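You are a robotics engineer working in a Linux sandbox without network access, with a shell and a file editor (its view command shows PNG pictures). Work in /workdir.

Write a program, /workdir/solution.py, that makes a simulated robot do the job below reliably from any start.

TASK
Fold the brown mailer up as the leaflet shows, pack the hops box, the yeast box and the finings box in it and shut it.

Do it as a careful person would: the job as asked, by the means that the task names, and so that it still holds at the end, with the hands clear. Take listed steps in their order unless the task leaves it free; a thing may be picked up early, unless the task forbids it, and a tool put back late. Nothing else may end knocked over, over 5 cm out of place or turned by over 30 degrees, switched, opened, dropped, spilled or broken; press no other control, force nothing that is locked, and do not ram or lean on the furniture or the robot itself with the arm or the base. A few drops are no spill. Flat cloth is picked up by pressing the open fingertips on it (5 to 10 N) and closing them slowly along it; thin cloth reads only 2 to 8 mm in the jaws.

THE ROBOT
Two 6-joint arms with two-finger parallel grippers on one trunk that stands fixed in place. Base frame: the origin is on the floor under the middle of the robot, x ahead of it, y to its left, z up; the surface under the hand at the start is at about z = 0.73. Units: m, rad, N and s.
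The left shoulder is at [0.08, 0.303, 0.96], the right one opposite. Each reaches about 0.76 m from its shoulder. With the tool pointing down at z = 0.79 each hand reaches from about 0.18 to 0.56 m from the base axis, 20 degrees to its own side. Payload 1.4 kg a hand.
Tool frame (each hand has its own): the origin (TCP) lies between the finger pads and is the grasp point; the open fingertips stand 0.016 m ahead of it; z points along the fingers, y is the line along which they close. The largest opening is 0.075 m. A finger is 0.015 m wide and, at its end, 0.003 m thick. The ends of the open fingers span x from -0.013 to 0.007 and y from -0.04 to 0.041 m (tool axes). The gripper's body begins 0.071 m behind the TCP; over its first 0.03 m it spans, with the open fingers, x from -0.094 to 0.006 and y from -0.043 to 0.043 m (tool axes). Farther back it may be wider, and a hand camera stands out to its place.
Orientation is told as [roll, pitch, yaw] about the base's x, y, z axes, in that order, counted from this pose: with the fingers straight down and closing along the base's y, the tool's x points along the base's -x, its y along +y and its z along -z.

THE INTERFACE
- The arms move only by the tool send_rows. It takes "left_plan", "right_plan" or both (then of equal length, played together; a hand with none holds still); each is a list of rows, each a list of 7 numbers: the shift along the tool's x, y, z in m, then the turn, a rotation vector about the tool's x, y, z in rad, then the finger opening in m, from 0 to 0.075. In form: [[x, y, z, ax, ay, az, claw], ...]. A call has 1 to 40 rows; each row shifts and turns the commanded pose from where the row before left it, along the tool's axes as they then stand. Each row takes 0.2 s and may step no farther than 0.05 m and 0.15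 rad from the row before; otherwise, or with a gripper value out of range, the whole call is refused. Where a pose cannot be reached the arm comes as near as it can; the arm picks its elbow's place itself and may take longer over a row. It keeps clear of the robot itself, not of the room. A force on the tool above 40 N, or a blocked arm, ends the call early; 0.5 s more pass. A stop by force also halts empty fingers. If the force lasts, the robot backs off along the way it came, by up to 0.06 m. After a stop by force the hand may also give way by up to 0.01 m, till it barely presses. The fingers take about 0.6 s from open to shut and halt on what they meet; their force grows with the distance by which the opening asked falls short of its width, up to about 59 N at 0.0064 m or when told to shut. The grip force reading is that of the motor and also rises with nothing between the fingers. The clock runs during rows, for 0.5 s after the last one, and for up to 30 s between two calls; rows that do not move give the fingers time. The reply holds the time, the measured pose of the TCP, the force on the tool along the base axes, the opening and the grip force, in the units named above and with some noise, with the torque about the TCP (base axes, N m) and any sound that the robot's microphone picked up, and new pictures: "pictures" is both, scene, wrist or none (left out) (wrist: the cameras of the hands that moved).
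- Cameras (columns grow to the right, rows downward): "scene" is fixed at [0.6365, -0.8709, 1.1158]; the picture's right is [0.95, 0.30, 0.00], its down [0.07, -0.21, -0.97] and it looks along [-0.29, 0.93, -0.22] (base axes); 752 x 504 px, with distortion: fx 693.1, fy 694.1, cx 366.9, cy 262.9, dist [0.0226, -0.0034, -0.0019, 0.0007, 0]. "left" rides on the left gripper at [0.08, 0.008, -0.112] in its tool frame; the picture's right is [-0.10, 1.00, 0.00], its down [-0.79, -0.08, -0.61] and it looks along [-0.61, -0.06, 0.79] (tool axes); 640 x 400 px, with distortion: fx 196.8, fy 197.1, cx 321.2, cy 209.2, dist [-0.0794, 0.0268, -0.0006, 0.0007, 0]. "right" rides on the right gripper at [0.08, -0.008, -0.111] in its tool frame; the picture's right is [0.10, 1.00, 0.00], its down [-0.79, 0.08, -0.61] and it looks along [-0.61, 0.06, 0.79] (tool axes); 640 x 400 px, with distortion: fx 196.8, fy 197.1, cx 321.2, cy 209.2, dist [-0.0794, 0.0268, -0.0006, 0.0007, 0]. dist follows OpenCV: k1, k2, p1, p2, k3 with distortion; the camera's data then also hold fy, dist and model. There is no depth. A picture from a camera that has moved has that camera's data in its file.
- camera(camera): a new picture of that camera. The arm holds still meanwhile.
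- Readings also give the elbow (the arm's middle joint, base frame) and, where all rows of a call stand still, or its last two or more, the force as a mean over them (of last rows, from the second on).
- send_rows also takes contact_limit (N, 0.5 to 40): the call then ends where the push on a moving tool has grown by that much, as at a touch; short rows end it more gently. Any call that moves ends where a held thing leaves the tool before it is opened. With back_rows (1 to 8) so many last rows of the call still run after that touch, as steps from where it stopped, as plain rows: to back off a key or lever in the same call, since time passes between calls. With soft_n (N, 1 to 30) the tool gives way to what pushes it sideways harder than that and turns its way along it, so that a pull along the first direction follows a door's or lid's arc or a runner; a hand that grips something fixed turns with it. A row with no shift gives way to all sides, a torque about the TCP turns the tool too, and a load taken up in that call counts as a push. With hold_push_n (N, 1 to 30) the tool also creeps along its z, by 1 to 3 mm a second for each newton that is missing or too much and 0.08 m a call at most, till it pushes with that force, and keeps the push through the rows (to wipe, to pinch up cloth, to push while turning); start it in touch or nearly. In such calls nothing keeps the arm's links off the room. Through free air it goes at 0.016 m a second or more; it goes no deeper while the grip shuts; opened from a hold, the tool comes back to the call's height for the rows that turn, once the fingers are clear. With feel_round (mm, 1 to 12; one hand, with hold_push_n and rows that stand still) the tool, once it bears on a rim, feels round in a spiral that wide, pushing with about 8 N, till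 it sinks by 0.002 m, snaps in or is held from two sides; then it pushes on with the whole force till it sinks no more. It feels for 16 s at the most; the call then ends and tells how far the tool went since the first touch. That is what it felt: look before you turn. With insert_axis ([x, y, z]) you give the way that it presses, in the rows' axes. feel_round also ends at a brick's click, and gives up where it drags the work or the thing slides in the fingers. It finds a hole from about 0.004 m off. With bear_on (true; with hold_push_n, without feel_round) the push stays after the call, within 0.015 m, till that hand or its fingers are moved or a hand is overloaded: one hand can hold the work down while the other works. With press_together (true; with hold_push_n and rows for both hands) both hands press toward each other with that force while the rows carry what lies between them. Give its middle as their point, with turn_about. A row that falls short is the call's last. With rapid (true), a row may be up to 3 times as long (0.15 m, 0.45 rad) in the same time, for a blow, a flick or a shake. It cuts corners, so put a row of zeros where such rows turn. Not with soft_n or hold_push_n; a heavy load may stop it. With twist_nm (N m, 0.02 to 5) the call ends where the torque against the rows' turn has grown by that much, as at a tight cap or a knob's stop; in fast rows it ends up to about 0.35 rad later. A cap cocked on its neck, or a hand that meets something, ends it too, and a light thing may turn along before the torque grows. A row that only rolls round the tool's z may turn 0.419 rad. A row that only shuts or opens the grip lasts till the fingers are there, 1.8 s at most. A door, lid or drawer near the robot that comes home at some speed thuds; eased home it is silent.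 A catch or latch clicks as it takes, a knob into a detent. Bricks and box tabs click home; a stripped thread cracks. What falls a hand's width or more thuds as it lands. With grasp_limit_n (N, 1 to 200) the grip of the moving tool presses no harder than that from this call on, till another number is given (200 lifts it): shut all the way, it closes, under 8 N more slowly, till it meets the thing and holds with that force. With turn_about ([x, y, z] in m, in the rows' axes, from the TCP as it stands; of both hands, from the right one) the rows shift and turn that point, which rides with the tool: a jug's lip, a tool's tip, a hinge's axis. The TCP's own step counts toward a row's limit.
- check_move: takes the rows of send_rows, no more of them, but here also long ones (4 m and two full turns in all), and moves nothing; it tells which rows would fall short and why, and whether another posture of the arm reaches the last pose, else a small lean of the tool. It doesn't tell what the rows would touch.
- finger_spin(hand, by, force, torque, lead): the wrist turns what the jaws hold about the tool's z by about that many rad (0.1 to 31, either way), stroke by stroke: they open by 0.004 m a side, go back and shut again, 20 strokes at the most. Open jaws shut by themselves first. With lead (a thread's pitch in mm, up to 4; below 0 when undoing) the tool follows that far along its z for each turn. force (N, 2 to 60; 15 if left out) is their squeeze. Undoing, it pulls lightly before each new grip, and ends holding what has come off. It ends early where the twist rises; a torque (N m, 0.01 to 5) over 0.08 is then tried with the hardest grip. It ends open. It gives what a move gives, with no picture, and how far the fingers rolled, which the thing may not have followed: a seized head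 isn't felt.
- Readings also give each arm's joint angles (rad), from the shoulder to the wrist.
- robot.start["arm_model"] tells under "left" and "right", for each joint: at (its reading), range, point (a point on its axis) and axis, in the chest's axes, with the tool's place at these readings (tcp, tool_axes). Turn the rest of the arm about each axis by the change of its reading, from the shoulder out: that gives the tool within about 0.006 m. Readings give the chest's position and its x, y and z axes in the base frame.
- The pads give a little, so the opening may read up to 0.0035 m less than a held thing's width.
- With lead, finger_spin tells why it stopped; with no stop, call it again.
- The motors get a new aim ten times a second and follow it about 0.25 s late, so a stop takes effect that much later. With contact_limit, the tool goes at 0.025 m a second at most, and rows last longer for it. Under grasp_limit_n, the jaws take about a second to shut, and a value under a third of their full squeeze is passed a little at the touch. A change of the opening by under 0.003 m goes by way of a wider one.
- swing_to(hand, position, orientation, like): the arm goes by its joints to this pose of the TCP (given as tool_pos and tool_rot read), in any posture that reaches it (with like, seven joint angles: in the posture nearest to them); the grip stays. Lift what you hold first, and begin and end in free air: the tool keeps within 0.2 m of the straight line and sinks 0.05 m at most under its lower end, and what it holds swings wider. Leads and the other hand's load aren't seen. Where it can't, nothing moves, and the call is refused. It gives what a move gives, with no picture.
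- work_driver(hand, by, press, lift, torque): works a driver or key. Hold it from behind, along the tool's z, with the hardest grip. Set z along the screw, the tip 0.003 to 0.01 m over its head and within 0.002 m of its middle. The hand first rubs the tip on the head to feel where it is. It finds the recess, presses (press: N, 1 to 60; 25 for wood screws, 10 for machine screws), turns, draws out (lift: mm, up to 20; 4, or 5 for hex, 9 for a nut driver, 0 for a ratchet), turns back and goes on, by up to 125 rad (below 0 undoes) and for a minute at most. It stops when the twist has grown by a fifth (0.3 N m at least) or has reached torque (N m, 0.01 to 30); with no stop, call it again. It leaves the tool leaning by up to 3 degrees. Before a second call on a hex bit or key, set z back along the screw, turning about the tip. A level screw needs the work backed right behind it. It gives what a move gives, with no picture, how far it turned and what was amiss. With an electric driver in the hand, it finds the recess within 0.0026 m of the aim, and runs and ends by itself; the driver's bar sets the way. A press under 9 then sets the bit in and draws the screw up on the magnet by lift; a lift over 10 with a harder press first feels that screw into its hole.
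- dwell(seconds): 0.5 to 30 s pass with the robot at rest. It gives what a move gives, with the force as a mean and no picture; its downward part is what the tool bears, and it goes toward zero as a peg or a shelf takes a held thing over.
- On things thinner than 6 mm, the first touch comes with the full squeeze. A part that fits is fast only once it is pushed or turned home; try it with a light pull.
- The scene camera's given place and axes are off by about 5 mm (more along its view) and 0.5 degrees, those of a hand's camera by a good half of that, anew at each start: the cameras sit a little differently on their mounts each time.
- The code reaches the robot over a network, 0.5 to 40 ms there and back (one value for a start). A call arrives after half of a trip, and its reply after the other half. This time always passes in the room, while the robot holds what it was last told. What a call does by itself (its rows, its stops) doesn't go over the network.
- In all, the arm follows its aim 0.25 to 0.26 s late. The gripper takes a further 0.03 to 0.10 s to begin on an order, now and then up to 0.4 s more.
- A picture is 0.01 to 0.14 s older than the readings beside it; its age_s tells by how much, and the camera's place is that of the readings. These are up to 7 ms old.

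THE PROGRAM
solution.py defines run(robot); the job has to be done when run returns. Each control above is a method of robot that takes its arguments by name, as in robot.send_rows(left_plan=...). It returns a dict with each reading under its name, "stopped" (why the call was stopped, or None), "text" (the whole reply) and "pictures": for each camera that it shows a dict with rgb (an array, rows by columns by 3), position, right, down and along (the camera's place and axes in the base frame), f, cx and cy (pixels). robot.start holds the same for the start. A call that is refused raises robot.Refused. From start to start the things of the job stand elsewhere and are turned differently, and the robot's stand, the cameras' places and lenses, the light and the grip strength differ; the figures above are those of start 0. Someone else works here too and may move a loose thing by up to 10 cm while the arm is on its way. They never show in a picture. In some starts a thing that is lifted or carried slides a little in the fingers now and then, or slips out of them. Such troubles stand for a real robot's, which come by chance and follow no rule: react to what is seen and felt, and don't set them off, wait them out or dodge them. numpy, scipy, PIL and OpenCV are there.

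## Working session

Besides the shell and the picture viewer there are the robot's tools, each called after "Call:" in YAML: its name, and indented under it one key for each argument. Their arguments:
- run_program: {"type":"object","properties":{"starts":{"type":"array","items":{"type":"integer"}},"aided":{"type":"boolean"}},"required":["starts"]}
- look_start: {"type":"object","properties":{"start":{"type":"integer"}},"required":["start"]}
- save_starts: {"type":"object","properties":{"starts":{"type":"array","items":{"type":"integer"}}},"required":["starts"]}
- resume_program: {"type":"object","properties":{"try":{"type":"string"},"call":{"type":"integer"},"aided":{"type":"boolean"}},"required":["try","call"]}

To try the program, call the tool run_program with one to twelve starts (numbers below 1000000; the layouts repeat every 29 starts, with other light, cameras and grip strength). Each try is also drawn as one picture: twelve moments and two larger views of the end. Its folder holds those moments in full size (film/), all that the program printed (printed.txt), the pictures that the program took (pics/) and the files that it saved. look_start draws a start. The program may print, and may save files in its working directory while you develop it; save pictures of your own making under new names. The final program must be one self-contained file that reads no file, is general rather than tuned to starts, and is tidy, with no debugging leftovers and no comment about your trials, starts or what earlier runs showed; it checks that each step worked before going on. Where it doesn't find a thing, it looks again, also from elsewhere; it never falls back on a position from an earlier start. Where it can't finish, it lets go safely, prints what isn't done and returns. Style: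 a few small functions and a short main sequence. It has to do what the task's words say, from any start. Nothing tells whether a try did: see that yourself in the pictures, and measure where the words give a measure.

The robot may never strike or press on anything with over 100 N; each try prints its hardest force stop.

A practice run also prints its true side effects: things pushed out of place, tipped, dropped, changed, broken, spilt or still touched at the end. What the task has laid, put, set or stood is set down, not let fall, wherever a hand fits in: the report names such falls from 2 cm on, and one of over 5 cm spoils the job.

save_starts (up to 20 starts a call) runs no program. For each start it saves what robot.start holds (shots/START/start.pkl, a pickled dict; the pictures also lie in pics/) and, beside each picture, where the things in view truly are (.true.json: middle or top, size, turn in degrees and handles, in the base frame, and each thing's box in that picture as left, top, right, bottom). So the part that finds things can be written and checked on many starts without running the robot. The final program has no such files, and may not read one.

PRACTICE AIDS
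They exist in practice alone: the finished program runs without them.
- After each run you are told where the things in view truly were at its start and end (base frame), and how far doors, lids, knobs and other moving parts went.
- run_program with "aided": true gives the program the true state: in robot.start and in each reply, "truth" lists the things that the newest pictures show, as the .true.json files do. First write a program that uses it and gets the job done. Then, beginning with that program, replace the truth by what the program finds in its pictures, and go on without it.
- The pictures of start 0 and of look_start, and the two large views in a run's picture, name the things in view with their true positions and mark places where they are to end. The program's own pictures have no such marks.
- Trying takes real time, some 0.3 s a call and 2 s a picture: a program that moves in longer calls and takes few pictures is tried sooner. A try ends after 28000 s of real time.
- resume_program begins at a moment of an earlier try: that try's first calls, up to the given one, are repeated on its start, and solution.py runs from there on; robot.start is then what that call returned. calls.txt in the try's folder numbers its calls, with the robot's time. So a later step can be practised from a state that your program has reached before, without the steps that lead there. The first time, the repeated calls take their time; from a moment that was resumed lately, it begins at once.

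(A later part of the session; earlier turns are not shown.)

```bash
cd /workdir; wc -l src/*.py; cat mk; cat src/a_core.py
```

```text
  318 src/a_core.py
  289 src/b_card.py
   83 src/c_things.py
  117 src/d_moves.py
   36 src/d_survey.py
  310 src/e_fold.py
  172 src/f_pack.py
   71 src/g_shut.py
   36 src/h_main.py
   69 src/z_dev.py
 1501 total
#!/bin/bash
cat /workdir/src/[a-z]_*.py /workdir/dev/$1.py > /workdir/solution.py; python -m py_compile /workdir/solution.py
"""Fold the brown mailer, pack the three boxes in it and shut it.

Lengths are in mm and angles in degrees, except for joints (rad). The mailer's own axes are
u (toward the lid), v (to the left) and z (up from the table), from the middle of its base.
A side is +1 for left and -1 for right; most moves are written for the left and mirrored.
"""
import re
from contextlib import suppress
from functools import cached_property
from itertools import product

import cv2
import numpy as np
from scipy.ndimage import map_coordinates
from scipy.spatial.transform import Rotation

LEFT, RIGHT = SIDES = (1, -1)
SIDE_NAME = {LEFT: "left", RIGHT: "right"}
TABLE_HEIGHT = 730.0


class Trouble(Exception):
    """A step that could not be brought to its end."""


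class Interrupted(Trouble):
    """A move that was stopped, or a grip that caught nothing; the step may be tried again."""


# ---------------------------------------------------------------- geometry

def frame(origin=(0, 0, 0), axes=np.eye(3)):
    matrix = np.eye(4)
    matrix[:3, :3], matrix[:3, 3] = axes, origin
    return matrix


def turned(vector):
    return cv2.Rodrigues(np.asarray(vector, float))[0]


def nudge(six):
    """The frame of a shift (first three numbers) and a rotation vector (last three)."""
    return frame(six[:3], turned(six[3:]))


def on_table(x, y, yaw):
    return frame((x, y, 0), turned((0, 0, np.radians(yaw))))


def carry(matrix, points):
    return np.asarray(points, float) @ matrix[:3, :3].T + matrix[:3, 3]


def difference(start, end):
    """Shift and rotation vector that lead from one frame to another, in the axes of the first."""
    step = np.linalg.inv(start) @ end
    return np.r_[step[:3, 3], Rotation.from_matrix(step[:3, :3]).as_rotvec()]


def cos(degrees):
    return np.cos(np.radians(degrees))


def sin(degrees):
    return np.sin(np.radians(degrees))


def blend(key, table):
    """The values of a table, interpolated between its keys."""
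    return [np.interp(key, list(table), column) for column in zip(*table.values())]


def sample(image, spots):
    """The values of an image at these spots (column, row)."""
    if image.ndim == 3:
        return np.stack([sample(layer, spots) for layer in np.moveaxis(image, 2, 0)], -1)
    return map_coordinates(image, [spots[..., 1], spots[..., 0]], order=1, mode="nearest")


def in_mm(position):
    """A position as the robot tells it, in mm and counted from the table top."""
    return np.asarray(position, float) * 1000 - (0, 0, TABLE_HEIGHT)


# ---------------------------------------------------------------- arms

FINGERS_DOWN = np.diag([-1.0, 1.0, -1.0])
TIP_TO_TCP = frame((0, 0, -16))
WRIST_TO_TIP = np.array([44, 0, 182.5])
CAMERA_END = (100, 0, -135)
CHEST_CORNER = (165, 385, 150)
JOINT_LOW = np.array([-2.583, -1.536, 0.45, -1.536, 0.035, -2.059])
JOINT_HIGH = np.array([3.019, 2.059, 3.054, 1.536, 3.107, 2.059])
STIFFNESS = np.array([300, 300, 300, 20, 20, 10]) * 1000
FRICTION_LAG = np.array([0.5, 3, 1.5, 8, 7.5, 11]) / 1000
# Errors of an arm: joint offsets, place of its foot, place of its camera, sag and backlash.
TRIM_USUAL = np.r_[np.zeros(18), 4, 2, 8, 4, 2, 2, -1.3, -1, 0, -2.2, -2.1, -3.5] / 1000
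TRIM_SPREAD = np.r_[0.02, 0.015, 0.015, [0.04] * 3, 12, 8, 6, 0.006, 0.006, 1e-4, [3] * 3, [0.006] * 3,
                    [0.008] * 4, [0.002] * 2, [0.001] * 6]


def hand_axes(yaw, lean, pitch):
    """Yaw turns the jaws, lean tilts the pads, and pitch swings the fingers in the pads' plane."""
    return Rotation.from_euler("ZXY", (yaw, lean, pitch), degrees=True).as_matrix() @ FINGERS_DOWN


def hand_frame(stop):
    """The fingertips' frame at a stop: x, y, z, yaw, lean, pitch, opening and the push (N) along x, y, z."""
    return frame(stop[:3], hand_axes(*stop[3:6]))


def opened(stop, opening):
    return np.r_[stop[:6], opening, stop[7:]]


def at_height(stop, z):
    """The same stop at another height, in free air."""
    return np.r_[stop[:2], z, stop[3:7], 0, 0, 0]


class Arm:
    """Kinematics of one arm, with the errors of its readings."""

    def __init__(self, side, reply):
        self.side, self.name = side, SIDE_NAME[side]
        self.foot = frame((60, 300 * side, 960 - TABLE_HEIGHT))
        self.trim = TRIM_USUAL.copy()
        self.drive = np.zeros(6)
        self.table_tint = None
        self.read(reply)
        self.restart(self.opening)

    def forward(self, q):
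        """The fingertips' frame at these joint angles, seen from the arm's foot."""
        links = (((0, 0, 0), (0, 0, -self.side * q[0])), ((20, 0, 0), (0, q[1], 0)),
                 ((0, 0, 264), (0, q[2], 0)), ((-60, 0, 245), (0, q[3], 0)),
                 ((0, 0, 74), (self.side * (np.pi / 2 - q[4]), 0, 0)), ((0, 0, 0), (0, 0, -self.side * q[5])))
        place, axes = np.zeros(3), np.eye(3)
        for offset, rotation in links:
            place, axes = place + axes @ offset, axes @ turned(rotation)
        return frame(place + axes @ WRIST_TO_TIP, axes)

    def inverse(self, tip):
        """The joint angles for a fingertip frame that is given from the arm's foot."""
        wrist, fingers, up = carry(tip, -WRIST_TO_TIP), tip[:3, 2], np.array([0, 0, 1.0])
        heading = np.arctan2(wrist[1], wrist[0])
        out = np.array([np.cos(heading), np.sin(heading), 0])
        sideways = np.arcsin(np.clip(fingers @ np.cross(up, out), -1, 1))
        dip = np.arctan2(fingers @ out, fingers[2]) % (2 * np.pi)
        reach, height = wrist @ out - 20 - 74 * np.sin(dip), wrist[2] - 74 * np.cos(dip)
        upper, fore, kink = 264, np.hypot(60, 245), np.arctan2(60, 245)
        bend = np.arccos(np.clip((reach ** 2 + height ** 2 - upper ** 2 - fore ** 2) / (2 * upper * fore), -1, 1))
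        shoulder = np.arctan2(reach, height) - np.arctan2(fore * np.sin(bend), upper + fore * np.cos(bend))
        unrolled = out * np.cos(dip) - up * np.sin(dip)
        roll = np.arctan2(np.cross(unrolled, tip[:3, 0]) @ fingers, unrolled @ tip[:3, 0])
        return np.array([-self.side * heading, shoulder, bend + kink, dip - shoulder - bend - kink,
                         np.pi / 2 + self.side * sideways, -self.side * roll])

    @staticmethod
    def joint_errors(q, drive, trim):
        dip = q[1] + q[2] + q[3]
        load = np.array([np.sin(q[1]), np.sin(q[1] + q[2]), np.sin(dip), -np.cos(q[4]) * np.cos(dip)])
        sag = trim[18:22] * load + np.r_[0, 0, trim[22:24]] * np.tanh(25 * load)
        return trim[:6] + np.r_[0, sag, 0] + trim[24:] * drive

    def true_tip(self, q, drive, trim):
        return self.foot @ nudge(trim[6:12]) @ self.forward(q + self.joint_errors(q, drive, trim))

    def joints_for(self, stop):
        """The joint readings at which the fingertips truly are at a stop."""
        q = self.inverse(np.linalg.inv(self.foot @ nudge(self.trim[6:12])) @ hand_frame(stop))
        return q - self.joint_errors(q, self.drive, self.trim)

    def give(self, q, push):
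        """How far the soft joints give when the fingertips push with this force."""
        if not push.any():
            return 0
        levers = np.array([self.forward(q + step)[:3, 3] for step in np.eye(6) / 1000]) - self.forward(q)[:3, 3]
        return levers * 1000 @ push / STIFFNESS

    def room(self, stop):
        """How far (rad) the joints stay from their limits at a stop, and the camera (dm) from the robot's chest."""
        q = self.joints_for(stop)
        camera = carry(hand_frame(stop), CAMERA_END)
        return min(*(q - JOINT_LOW), *(JOINT_HIGH - q), (np.abs(camera) - CHEST_CORNER).max() / 100)

    def read(self, reply):
        axes = Rotation.from_euler("xyz", reply[self.name + "_tool_rot"]).as_matrix() @ FINGERS_DOWN
        self.told = frame(in_mm(reply[self.name + "_tool_pos"]), axes) @ np.linalg.inv(TIP_TO_TCP)
        self.q = self.inverse(np.linalg.inv(self.foot) @ self.told)
        self.opening = reply[self.name + "_gripper_width"] * 1000

    @property
    def tip(self):
        return self.true_tip(self.q, self.drive, self.trim)

    def standing(self, opening):
        """The stop at which the hand now is."""
        angles = Rotation.from_matrix(self.tip[:3, :3] @ FINGERS_DOWN).as_euler("ZXY", degrees=True)
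        return np.r_[self.tip[:3, 3], angles, opening, 0, 0, 0]

    def restart(self, opening):
        """Count the next rows from where the arm stands."""
        self.stop, self.aim, self.sent = self.standing(opening), self.q, self.told @ TIP_TO_TCP
        self.adrift, self.behind = True, False

    def step(self, stop):
        """The row that leads on toward a stop, aimed ahead by what the push and the joints' friction take."""
        q = self.joints_for(stop)
        self.drive = np.clip(self.drive + (q - self.aim) / 0.004, -1, 1)
        target = self.foot @ self.forward(q + FRICTION_LAG * self.drive + self.give(q, stop[7:])) @ TIP_TO_TCP
        step = difference(self.sent, target)
        rows = max(1, np.linalg.norm(step[:3]) / 49, np.linalg.norm(step[3:]) / 0.148)
        self.stop, self.aim, self.sent, self.behind = stop, q, self.sent @ nudge(step / rows), rows > 1
        return np.r_[step[:3] / rows / 1000, step[3:] / rows, np.clip(stop[6], 0, 75) / 1000].tolist()


class Picture:
    """A picture, with the camera's place as well as it is known."""

    def __init__(self, data, arm=None):
        self.rgb, self.arm = np.asarray(data["rgb"]), arm
        self.lens = np.array([[data["f"], 0, data["cx"]], [0, data.get("fy", data["f"]), data["cy"]], [0, 0, 1.0]])
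        self.distortion = np.array(data.get("dist", np.zeros(5)), float)
        self.mount = frame(in_mm(data["position"]), np.array([data["right"], data["down"], data["along"]]).T)
        if arm:
            self.mount = np.linalg.inv(arm.told) @ self.mount
            self.q, self.drive, self.opening = arm.q, arm.drive, arm.opening

    @cached_property
    def logs(self):
        return np.log(cv2.GaussianBlur(self.rgb.astype(np.float32), (0, 0), 0.7) + 6)

    @cached_property
    def edges(self):
        return Edges(self)

    def camera(self, trim=None):
        if not self.arm:
            return self.mount
        trim = self.arm.trim if trim is None else trim
        return self.arm.true_tip(self.q, self.drive, trim) @ self.mount @ nudge(trim[12:18])

    def project(self, camera, points):
        seen = (points - camera[:3, 3]) @ camera[:3, :3]
        depth = np.maximum(seen[..., 2], 1.0)
        x, y = seen[..., 0] / depth, seen[..., 1] / depth
        k1, k2, p1, p2, k3 = self.distortion
        r = np.minimum(x * x + y * y, 6.0)
        gain = 1 + r * (k1 + r * (k2 + r * k3))
        x, y = x * gain + 2 * p1 * x * y + p2 * (r + 2 * x * x), y * gain + p1 * (r + 2 * y * y) + 2 * p2 * x * y
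        return np.stack([x, y], -1) * np.diag(self.lens)[:2] + self.lens[:2, 2]

    def shows(self, pixels, border=4):
        return ((pixels > border) & (pixels < np.array(self.rgb.shape[1::-1]) - 1 - border)).all(-1)


class Rig:
    """Both arms and the cameras. The lane is the y along which the mailer is worked on."""

    def __init__(self, robot):
        self.robot, self.reply = robot, robot.start
        self.arms = {side: Arm(side, robot.start) for side in SIDES}
        self.lane, self.clicks = 0, 0

    def take(self, reply):
        self.reply = reply
        self.clicks += reply["text"].count("click")
        for arm in self.arms.values():
            arm.read(reply)

    def pictures(self):
        arms = {arm.name: arm for arm in self.arms.values()}
        return [Picture(data, arms.get(name)) for name, data in self.reply["pictures"].items()]

    def path(self, ways, speed):
        """The hands' stops for each row of a move."""
        starts = [self.arms[side].stop for side in ways]
        for ends in zip(*ways.values()):
            legs = np.abs(np.subtract(ends, starts))
            rows = np.maximum(np.linalg.norm(legs[:, :3], axis=1) / (0.2 * speed), legs[:, 3:6].sum(1) / 7)
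            for share in np.linspace(0, 1, int(max(rows + legs[:, 7:] @ (0.3, 0.3, 0.1))) + 2)[1:]:
                yield [opened(a + (b - a) * share, b[6]) for a, b in zip(starts, ends)]
            starts = ends

    def move(self, ways, speed=200, pictures="none", **options):
        """Lead each hand through its stops (ways: side -> stops), in step.

        The robot also stops where card gives way between the jaws; such a move is taken up again."""
        arms, path = [self.arms[side] for side in ways], list(self.path(ways, speed))
        while path:
            plans, done = {arm.name + "_plan": [] for arm in arms}, [0]
            while done[-1] < len(path) and len(done) <= 40:
                for arm, stop in zip(arms, path[done[-1]]):
                    plans[arm.name + "_plan"].append(arm.step(stop))
                done.append(done[-1] + (not any(arm.behind for arm in arms)))
            self.take(self.robot.send_rows(pictures=pictures if done[-1] == len(path) else "none", **plans, **options))
            cut = re.search(r"stopped in row (\d+).*left the tool", self.reply["text"])
            for arm in arms:
                if self.reply["stopped"] or arm.name + " hand out of reach" in self.reply["text"]:
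                    arm.restart(arm.stop[6])
            if self.reply["stopped"] and "left the tool" not in self.reply["text"]:
                raise Interrupted("the arm was stopped")
            path = path[done[int(cut[1]) if cut else -1]:]

    def swing(self, side, stop):
        """Go to a stop in free air by the joints; this also fixes the pose that rows count from."""
        arm = self.arms[side]
        arm.adrift, arm.behind = False, True
        while arm.behind:
            arm.step(opened(stop, arm.stop[6]))
        position = (arm.sent[:3, 3] + (0, 0, TABLE_HEIGHT)) / 1000
        angles = Rotation.from_matrix(arm.sent[:3, :3] @ FINGERS_DOWN).as_euler("xyz")
        self.take(self.robot.swing_to(hand=arm.name, position=position.tolist(), orientation=angles.tolist()))

    def wait(self, seconds):
        self.take(self.robot.dwell(seconds=seconds))
```

```bash
cd /workdir; cat src/d_moves.py; cat src/e_fold.py
```

```text
# ---------------------------------------------------------------- basic moves

TRAVEL_HEIGHT = 130
# Places from which the hands look at the mailer: u, v, z, yaw, lean and pitch of the left one.
VIEWS = ((-70, 200, 190, -50, 0, -35), (-30, 190, 230, -80, 0, -15), (-40, 230, 230, -25, -15, -15))


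def way_to(rig, side, stop, height=TRAVEL_HEIGHT):
    """Stops that lead up, across and down to a stop."""
    now = rig.arms[side].stop
    return [at_height(now, max(now[2], height)), at_height(stop, max(stop[2], height)), stop]


def travel(rig, stops, height=TRAVEL_HEIGHT, **options):
    rig.move({side: way_to(rig, side, stop, height) for side, stop in stops.items()}, **options)


def rest_stop(rig, side):
    return Mailer((0, rig.lane, 0)).stop(side, 330, 290, 170, -35, 0, -10, 75)


def check_grip(rig, side, least=0.8, most=7):
    if not least < rig.arms[side].opening < most:
        raise Interrupted("the jaws do not hold what they should")


def let_go(rig):
    """Open the jaws where they are and draw each hand back along its fingers."""
    for side, arm in rig.arms.items():
        here = arm.standing(min(arm.opening + 30, 75))
        back = np.r_[carry(hand_frame(here), (0, 0, -110 * (here[2] < 185))), here[3:]]
        with suppress(Interrupted):
            rig.move({side: [here] * 3 + [back]}, speed=100, grasp_limit_n=200)


def across(mailer, side, u, v, yaw=0, finger=1, pitch=-15):
    """Stops for a finger that works across the crease at (u, v): so far out from it, so high, leaning so."""
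    out = hand_axes(yaw, 0, 0)[:2, 1] * finger

    def stop(distance, z, lean, opening=0, inward=0, down=0):
        return mailer.stop(side, *((u, v) + out * distance), z, yaw, lean * finger, pitch, opening, finger,
                           (*(-out * inward), -down))
    return stop


def land(rig, stops, height=TRAVEL_HEIGHT):
    """Set the fingertips down at these stops; how much higher than expected each hand finds its ground."""
    travel(rig, {side: at_height(stop, stop[2] + 10) for side, stop in stops.items()}, height)
    rig.move({side: [np.r_[at_height(stop, stop[2] - 0.5)[:7], 0, 0, -4]] for side, stop in stops.items()}, speed=20)
    return {side: np.eye(10)[2] * (rig.arms[side].tip[2, 3] - stop[2]) for side, stop in stops.items()}


def lift_edge(rig, side, flap, length, hold, angle=44, force=10):
    """Bend a flap up off the table by friction on its edge, while the other hand holds the card down."""
    def stop(turn, down):
        return flap(length * cos(turn), length * sin(turn) + 1, 0.6 * turn - 11, 60, force * cos(turn),
                    force * sin(turn) + down) + ground[side]

    ground = land(rig, {side: flap(length + 3, 1, -11, 70), -side: hold})
    rig.move({side: [flap(length - 3, 1, -11, 60, 3, 6) + ground[side], stop(0, 7)], -side: [hold + ground[-side]] * 2})
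    rig.move({side: [stop(0, down) for down in (5, 3, 1, -1)]
              + [stop(turn, -1) for turn in (2, 5, *np.linspace(9, angle, 7))]}, speed=30)  #D lifted
    rig.move({side: [flap(length, length * sin(angle), -11, 70), flap(length + 15, length * sin(angle), -11, 70)]})


def hold_down(rig, side, hold, height=TRAVEL_HEIGHT):
    rig.move({side: [hold + land(rig, {side: hold}, height)[side]]})


def bear_on(rig, side, push):
    """Push with this force from where the fingertips have got to."""
    arm = rig.arms[side]
    rig.move({side: [np.r_[arm.tip[:3, 3], arm.stop[3:7], push]]}, speed=30)  #D bear


def look(rig, mailer, goal=None, sides=SIDES):
    """Find the mailer anew. The goal holds the folds that were worked on, with the angles they should be within."""
    goal = goal or {}
    springy = [name for name in ("back", "lid", "front") if mailer.folds["back"] > 10 and mailer.folds[name]]
    ranges = {name: (mailer.folds[name] - 20, mailer.folds[name] + 20) for name in springy}
    ranges |= {name: (min(low, -4), high + 26) for name, (low, high) in goal.items()}
    hoped = Mailer(mailer.place, mailer.folds | {name: np.mean(limits) for name, limits in goal.items()})
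    anchor = Mailer((np.clip(mailer.place[0], 340, 420), np.clip(mailer.place[1], -80, 80), 0))
    pictures = []
    for view in VIEWS:
        rig.move({side: way_to(rig, side, anchor.stop(side, *view, 75), 100) for side in sides}, pictures="wrist")
        pictures += rig.pictures()
        for side in sides:
            if rig.arms[side].adrift:
                rig.swing(side, anchor.stop(side, *view))
        for reach in (40, 144):
            found = max((track(pictures, guess, ranges, reach) for guess in (hoped, mailer)[:1 + bool(goal)]),
                        key=lambda option: merit(pictures, option))
            met, expected = support(pictures, found)
            if met > 0.55 * expected:
                mailer.place, mailer.folds = found.place, found.folds
                report(mailer, met / expected, ranges)  #D
                return
    raise Trouble("the mailer is not to be seen")


def attempt(rig, mailer, goal, step, *arguments):
    """Try a step and look at the outcome; whether the folds are then within their goal."""
    try:
        step(rig, mailer, *arguments)
    except Interrupted:
        note("interrupted", step.__name__)  #D
        let_go(rig)
    look(rig, mailer, goal)
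    return all(low <= mailer.folds[name] <= high for name, (low, high) in goal.items())


def achieve(rig, mailer, complaint, goal, step, *arguments, tries=3):
    if not any(attempt(rig, mailer, goal, step, *arguments) for _ in range(tries)):
        raise Trouble(complaint)


# ---------------------------------------------------------------- folding

# How far ahead of the robot the mailer lies to be tipped, to be folded and packed, and to be shut.
TIPPING_X, WORK_X, SHUTTING_X = 405, 365, 400
SQUARE = (79, 104)


def drag(rig, mailer, place):
    """Drag the flat blank toward a place, under the fingertips of both hands."""
    def stop(side, spot, at, z=4, push=(0, 0, 0)):
        return np.r_[Mailer(at).stop(side, *spot, z)[:3], -70 * side, 0, -10, 0, push]

    def easiest(side):
        return max(((40, 135), (-30, 135), (95, 120), (190, 115)),
                   key=lambda spot: min(0.3, *(rig.arms[side].room(stop(side, spot, at)) for at in (mailer.place, place))))

    def way(side):
        shift = (stop(side, spots[side], place) - stop(side, spots[side], mailer.place))[:2]
        ahead = shift / (np.linalg.norm(shift) + 3)
        lead = np.r_[ahead * 6, np.zeros(8)] + ground[side]
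        return [stop(side, spots[side], at, 4, (*ahead * 4, -7)) + lead for at in np.linspace(mailer.place, beyond, 5)]

    spots, beyond = {side: easiest(side) for side in SIDES}, place + np.clip(0.3 * (place - mailer.place), -25, 25)
    ground = land(rig, {side: stop(side, spots[side], mailer.place) for side in SIDES})
    rig.move({side: way(side) for side in SIDES}, speed=70)  #D dragged
    rig.move({side: [at_height(arm.standing(0), z) for z in (6, 30)] for side, arm in rig.arms.items()})


def slide(rig, mailer, x):
    """Bring the flat blank into the lane, so far ahead of the robot and square to it."""
    place = np.array([x, rig.lane, 0])
    for leeway in np.linspace(1, 2, 7):
        if (np.abs(mailer.place - place) < leeway * np.array([12, 16, 4.5])).all():
            return
        attempt(rig, mailer, {}, drag, place)
    raise Trouble("the blank does not slide into reach")


def at_lid(mailer, side, wall, lid, along, v, lean, pitch, opening, under=0, push=(0, 0, 0)):
    """A stop for jaws that come at the lid from its side, for these slopes of back wall and lid.

    Lean and pitch count as if the lid lay flat; the lower pad is so far under its outer face."""
    u = 61.4 + 69 * cos(wall) + along * cos(lid) + (under + 1.5) * sin(lid)
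    z = 1.5 + 69 * sin(wall) + along * sin(lid) - (under + 1.5) * cos(lid)
    angles = Rotation.from_euler("YXY", (-lid, lean, pitch), degrees=True).as_euler("ZXY", degrees=True)
    return mailer.stop(side, u, v, z, *angles, opening, 1, push)


def lift_wing(rig, mailer, side):
    hold = mailer.stop(-side, 200, 115, 4, -20, -8, -32, push=(0, 0, -17))
    lift_edge(rig, side, across(mailer, side, 200, 87, pitch=-32), 61, hold, 40)


def raise_lid(rig, mailer, side):
    """Lift a wing's edge, slide a finger under it, raise the lid by it and take the wing in the jaws."""
    def under_wing(turn):
        lean, pitch = blend(turn, {10: (-62, -15), 55: (-75, 25)})
        return at_lid(mailer, side, turn, turn, 76, 96, lean, pitch, 50, -3)

    if mailer.folds["back"] < 8:
        achieve(rig, mailer, "the lid does not lift", {("wing", side): (6, 26)}, lift_wing, side, tries=4)
    hold = on_base(mailer, -side, -8)
    ground = land(rig, {side: at_lid(mailer, side, 0, 0, 76, 157, -62, -15, 50, -3.5), -side: hold}, 70)
    rig.move({side: [at_lid(mailer, side, 0, 0, 76, v, -62, -15, 50, -4.5) + ground[side] for v in (157, 98)],
              -side: [hold + ground[-side]] * 2}, speed=50)
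    rig.move({side: [under_wing(turn) for turn in np.linspace(5, 58, 8)] + [holding_wing(mailer, side, 53, 60, 15)] * 5})  #D pinched
    check_grip(rig, side)


def holding_wing(mailer, side, wall, lid, wing, force=0):
    push = (-force * sin(wall), 0, force * cos(wall))
    return opened(at_lid(mailer, side, wall, lid, 76, 96, wing - 90, 25, 3, -9 * sin(wing), push), 0)


def on_base(mailer, side, u):
    return mailer.stop(side, u, 65, 4.5, -90, 0, -30, 66, push=(0, 0, -11))


def on_side_flap(mailer, side):
    return mailer.stop(side, 10, 195, 5, -80, 0, -35, 66, push=(0, 0, -12))


def stand_back_wall(rig, mailer, side):
    """By the wing, fold the back wall far over, from where it springs back nearly upright."""
    raise_lid(rig, mailer, side)
    hold_down(rig, -side, on_side_flap(mailer, -side), 25)
    rig.move({side: [holding_wing(mailer, side, *step) for step in
                     ((70, 70, 12, 2), (90, 90, 5, 2), (108, 108, -5, 3), (122, 114, -15, 4), (138, 106, -15, 6))]}, speed=60)  #D over
    rig.wait(10)
    mailer.folds["wing", side] = 0
    rig.move({side: [holding_wing(mailer, side, wall, wall, -5) for wall in (120, 100, 82)]})
    rig.move({side: [opened(rig.arms[side].stop, 75)] * 3 + [at_lid(mailer, side, 82, 82, 110, 175, -85, 20, 75, 36)]})


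def raise_front_wall(rig, mailer, side):
    """Tip the blank back by its lid, take the front wall between open jaws and bend it up with them."""
    def tipping(slope, off=0):
        return on_lid(mailer, -side, slope, slope + mailer.folds["lid"], 60, 55, off)

    def flap(*where):
        return across(mailer, side, -61.4, 50, -90, -1, -28)(*where)

    def holding(turn):
        return flap(50 * cos(turn), 2 + 50 * sin(turn), turn - 90)

    hold_by_lid(rig, mailer, -side, TIPPING_X)
    release_lid(rig, mailer, -side)
    look(rig, mailer)
    wall = mailer.folds["back"]
    travel(rig, {-side: tipping(wall, 25), side: flap(79, 18, -28, 75)})
    rig.move({-side: [tipping(slope) for slope in np.linspace(wall, 45, 4)]}, speed=60)  #D tipped
    rig.move({side: [flap(68, 17, -32, 75), flap(42, 19, -38, 75)]
              + [flap(*blend(opening, {0: (27, 36), 40: (41, 21), 75: (42, 19)}), -38, opening)
                 for opening in (66, 57, 48, 40, 32, 24, 16, 8, 0, 0, 0)]}, speed=100)  #D pinched
    check_grip(rig, side, 1, 20)
    rig.move({-side: [tipping(60), tipping(wall, 25), rest_stop(rig, -side)], side: [holding(55)] * 3}, speed=100)
    mailer.place = np.array([WORK_X, rig.lane, 0.0])
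    rig.move({side: [holding(turn) for turn in (80, 95, 108)]}, speed=60)  #D bent
    rig.wait(4)
    rig.move({side: [holding(80), holding(60)] + [flap(35, 42, -30, 20)] * 2 + [flap(45, 85, -20, 20)]}, speed=100)


def push_front_wall(rig, mailer, side, peak, force=0):
    """Push the front wall over from outside to this slope, and bear on it there for a while with this force."""
    def behind(turn, force=0):
        return flap(56 * cos(turn) + 5 * sin(turn), 1.5 + 56 * sin(turn) - 4 * cos(turn), -10, 0,
                    force * sin(turn + 20), -force * cos(turn + 20))

    flap = across(mailer, side, -61.4, 22, -90, -1, -20)
    slope = mailer.folds["front"]
    travel(rig, {side: flap(69 * cos(slope) + 20, 54 * sin(slope) - 8, -4)}, 90)
    rig.move({side: [behind(turn, 2 * (turn > 100)) for turn in np.linspace(slope - 10, peak, 9)]}, speed=60)
    for share in (0.5, 1, 1) * bool(force):
        bear_on(rig, side, behind(peak, share * force)[7:])
        rig.wait(4)
    rig.move({side: [behind(turn) for turn in np.linspace(peak - 5, 72, 4)] + [at_height(behind(72), 100)]}, speed=100)  #D stood


def stand_front_wall(rig, mailer, side):
    """Fold the front wall far over, from where it springs back upright."""
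    hold_by_lid(rig, mailer, -side)
    look(rig, mailer, sides=[side])
    push_front_wall(rig, mailer, side, 140, 15)
    release_lid(rig, mailer, -side)


def astride(mailer, side):
    """A stop that presses the card down on both sides of where a side's ears stand."""
    return mailer.stop(side, 0, 88, 4.5, 0, 1, -18, 66, push=(0, 0, -11))


def fold_back_ear(rig, mailer, side):
    """Sweep a back ear round to its wall, from where it springs back square."""
    def beside_ear(turn, radius=46):
        out, inward = radius * cos(turn) + 4.5 * sin(turn), radius * sin(turn) - 4.5 * cos(turn)
        u, z = 61.4 + 20 * cos(wall) - inward * sin(wall), 1.5 + 20 * sin(wall) + inward * cos(wall)
        return mailer.stop(side, u, 95 + out, max(z, 16), *blend(turn, {0: (5, -55, -10), 140: (30, -30, -22)}))

    wall = mailer.folds["back"]
    travel(rig, {side: beside_ear(-15, 90)}, 90)
    rig.move({side: [beside_ear(turn) for turn in np.linspace(-25, 156, 13)]}, speed=100)  #D ear
    rig.wait(7)
    rig.move({side: [beside_ear(turn) for turn in (140, 120, 100, 80)] + [beside_ear(65, 70), at_height(beside_ear(70, 85), 90)]})


def fold_front_ear(rig, mailer, side):
    """Take a front ear in the jaws, turn it round to its wall and back till it stands square."""
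    def on_ear(turn, opening=0, height=46):
        yaw = 90 - max(turn, 25)
        out, inward = 36 * cos(turn), 36 * sin(turn)
        u, z = inward * sin(wall) - height * cos(wall) - 61.4, 1.5 + inward * cos(wall) + height * sin(wall)
        angles = Rotation.from_euler("YZY", (wall - 90, yaw, -12), degrees=True).as_euler("ZXY", degrees=True)
        return mailer.stop(side, u, 95 + out, z, *angles, opening)

    wall, start = min(mailer.folds["front"], 84), mailer.folds["front ear", side]
    travel(rig, {side: on_ear(start + 5, 60, 85)}, 100)
    rig.move({side: [on_ear(start + turn, opening) for turn, opening in ((5, 60), (10, 30), (20, 10), (25, 0), (25, 0))]
              + [on_ear(turn) for turn in np.linspace(start + 40, 160, 9)]}, speed=100)  #D ear
    rig.wait(7)
    rig.move({side: [on_ear(turn) for turn in np.linspace(145, 88, 5)] + [on_ear(88, 40)] * 3 + [on_ear(88, 40, 90)]})


def fold_ears(rig, mailer, side):
    hold_down(rig, -side, astride(mailer, -side))
    for name, fold in (("back ear", fold_back_ear), ("front ear", fold_front_ear)):
        if not SQUARE[0] <= mailer.folds[name, side] <= SQUARE[1]:
            fold(rig, mailer, side)


def on_lid(mailer, side, wall, lid, along, v, off=0):
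    """A stop for fingertips on the lid's inner face, or so far off it, for these slopes of back wall and lid."""
    u, z = 57 + 69 * cos(wall) + along * cos(lid) - off * sin(lid), 3 + 69 * sin(wall) + along * sin(lid) + off * cos(lid)
    return mailer.stop(side, u, v, z, -45, 0, -40)


def under_flap(mailer, side, turn, radius=127):
    """A stop for a finger that bears a side flap at this slope."""
    lean, below, opening = blend(turn, {15: (-52, 20, 0), 35: (-44, 14, 0), 60: (-35, 6, 50), 85: (-22, 3, 70)})
    return mailer.stop(side, -3, 98.3 + radius * cos(turn) + below * sin(turn), 1.5 + radius * sin(turn) - below * cos(turn),
                       0, lean, -25, opening, -1, (0, -0.6 * sin(turn), 0.6 * cos(turn)))


def lift_side(rig, mailer, side):
    """Tilt the mailer by the lid to get a finger under a side flap, and bend the flap up off the table."""
    hold = rig.arms[-side].stop
    tilt = at_lid(mailer, -side, 88, 80, 95, 83, -90, 16, 0, -1.5) - holding_lid(mailer, -side, 89, 82)
    travel(rig, {side: mailer.stop(side, -3, 262, 20, 0, -52, -25)}, 100)
    rig.move({-side: [at_height(hold, hold[2]) + tilt]}, speed=60)
    rig.move({side: [under_flap(mailer, side, 16)]}, speed=80)
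    rig.move({side: [under_flap(mailer, side, turn) for turn in (26, 32)], -side: [at_height(hold, hold[2]), hold]}, speed=60)
    rig.move({side: [under_flap(mailer, side, turn) for turn in (45, 58, 72, 58, 45, 30)] + [under_flap(mailer, side, 22, 175)]}, speed=120)


def roll_side(rig, mailer, side):
    """Raise a side flap and roll it over the ears, with one finger behind it and one on its end."""
    def on_inner_wall(turn):
        lean, opening, radius = blend(turn, {110: (-20, 70, 52), 150: (-16, 70, 46), 180: (-20, 62, 41),
                                             200: (-14, 54, 45), 225: (-7, 44, 50), 250: (0, 28, 50)})
        return mailer.stop(side, -3, 91.3 + radius * cos(turn) + 2 * sin(turn), 70.5 + radius * sin(turn) - 3 * cos(turn),
                           0, lean, -28, opening, -1, (0, -1.5 * max(sin(turn), 0), 2 * cos(turn)))

    def on_outer_wall(turn, radius=56):
        return mailer.stop(side, -3, 98.3 + radius * cos(turn) + 1.5 * sin(turn), 1.5 + radius * sin(turn) - 1.5 * cos(turn),
                           0, -55, -28, 75, 1)

    slope = mailer.folds["outer", side]
    if mailer.folds["top", side] + mailer.folds["inner", side] < 60:
        way = ([under_flap(mailer, side, 20, 175)] + [under_flap(mailer, side, turn) for turn in np.linspace(20, 95, 9)]
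               + [on_inner_wall(turn) for turn in (110, 130, 150, 170)])
    else:
        way = [on_outer_wall(slope - 22, 100)] + [on_outer_wall(turn) for turn in np.linspace(slope - 15, 90, 5)]
    travel(rig, {side: way[0]}, 100)
    rig.move({side: way}, speed=90)  #D raised
    rig.move({side: [on_inner_wall(turn) for turn in np.linspace(185, 248, 8)]}, speed=50, grasp_limit_n=40)  #D rolled


def lock_wall(rig, mailer, side):
    """Squeeze a rolled wall till its tabs are over their slots, stroke them in and press them home from above."""
    def astride_wall(z, opening=0, down=0):
        return mailer.stop(side, -3, 100 - max(opening, 10) / 2, z, 0, 0, -28, opening, push=(0, 0, -down))

    rig.move({side: [astride_wall(25, 24), astride_wall(27, 18), astride_wall(29, 12)] + [astride_wall(31)] * 4}, speed=10)  #D squeezed
    check_grip(rig, side, 6, 13)
    rig.move({side: [astride_wall(29), astride_wall(29, 0, 12), astride_wall(16, 0, 12)]}, speed=10, grasp_limit_n=14)  #D stroked
    rig.move({side: [astride_wall(18)] + [astride_wall(18, 24)] * 3 + [astride_wall(90, 24)]}, grasp_limit_n=200)  #D released
    top = mailer.stop(side, -10, 91, 73.5, -80, 0, -5, 45, push=(0, 0, -12))
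    hold_down(rig, side, top, 90)
    bear_on(rig, side, top[7:])
    rig.move({side: [at_height(top, 90)]})  #D pressed


def fold_side(rig, mailer, side):
    """Fold a side wall while the other hand holds the lid and keeps the back wall upright."""
    hold_by_lid(rig, mailer, -side)
    look(rig, mailer, sides=[side])
    if mailer.folds["outer", side] < 14:
        lift_side(rig, mailer, side)
        look(rig, mailer, {("outer", side): (14, 40)}, [side])
    if mailer.folds["front"] < 85:
        push_front_wall(rig, mailer, side, 93)
    slope = mailer.folds["back"]
    rig.move({-side: [rig.arms[-side].stop + holding_lid(mailer, -side, 90, 90) - holding_lid(mailer, -side, slope, 90)]}, speed=30)  #D upright
    roll_side(rig, mailer, side)
    lock_wall(rig, mailer, side)
    release_lid(rig, mailer, -side)


def holding_lid(mailer, side, wall, lid, push=(0, 0, 0)):
    return at_lid(mailer, side, wall, lid, 90, 58, -90, 25, 0, -1.5, push)


def around_lid(mailer, side, wall, lid, v, opening):
    """A stop for jaws that have the lid's plane midway between them."""
    place = at_lid(mailer, side, wall, lid, 90, v, -90, 25, 0, -1.5)[:3]
    angles = at_lid(mailer, side, wall, 84 - opening / 10, 90, v, opening / 7 - 90, 25, 0)[3:6]
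    return np.r_[place, angles, opening, 0, 0, 0]


def hold_by_lid(rig, mailer, side, x=WORK_X):
    """Take the lid in the jaws, stand the back wall upright, and by it bring the mailer to its place and press it down."""
    slopes = {0: (90, 84), 75: (mailer.folds["back"], mailer.folds["back"] + mailer.folds["lid"])}
    travel(rig, {side: around_lid(mailer, side, *slopes[75], 170, 75)})
    rig.move({side: [around_lid(mailer, side, *blend(opening, slopes), 58, opening)
                     for opening in (*np.linspace(75, 0, 8), 0, 0)]}, speed=120)
    check_grip(rig, side)
    mailer.place = np.array([x, rig.lane, 0.0])
    lid = 90 + np.clip(mailer.folds["lid"], -8, 0)
    rig.move({side: [holding_lid(mailer, side, 90, lid), holding_lid(mailer, side, 89, lid - 1, (0, 0, -9))]}, speed=60)  #D lid held
    mailer.folds["back"] = 89


def release_lid(rig, mailer, side):
    rig.move({side: [holding_lid(mailer, side, 86, 84)] + [around_lid(mailer, side, 84, 82, 58, 75)] * 2
              + [around_lid(mailer, side, 78, 74, v, 75) for v in (70, 170)]})


def fold_up(rig, mailer):
    """Stand the back and front walls up, turn their ears in and roll the side walls over them."""
    achieve(rig, mailer, "the back wall does not stand", {"back": (50, 90), "lid": (-30, 10)}, stand_back_wall, LEFT)
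    achieve(rig, mailer, "the front wall does not lift", {"front": (28, 80)}, raise_front_wall, RIGHT)
    achieve(rig, mailer, "the front wall does not stand", {"front": (76, 96)}, stand_front_wall, RIGHT)
    for side in (RIGHT, LEFT):
        ears = {(name, side): SQUARE for name in ("back ear", "front ear")}
        achieve(rig, mailer, "the ears do not stay in", ears, fold_ears, side)
    for side in SIDES:
        wall = {(name, side): (70, 110) for name in ("outer", "top", "inner")}
        achieve(rig, mailer, "a side wall does not lock", wall, fold_side, side)
        mailer.folds |= dict.fromkeys([*wall, ("back ear", side), ("front ear", side)], 90)
```

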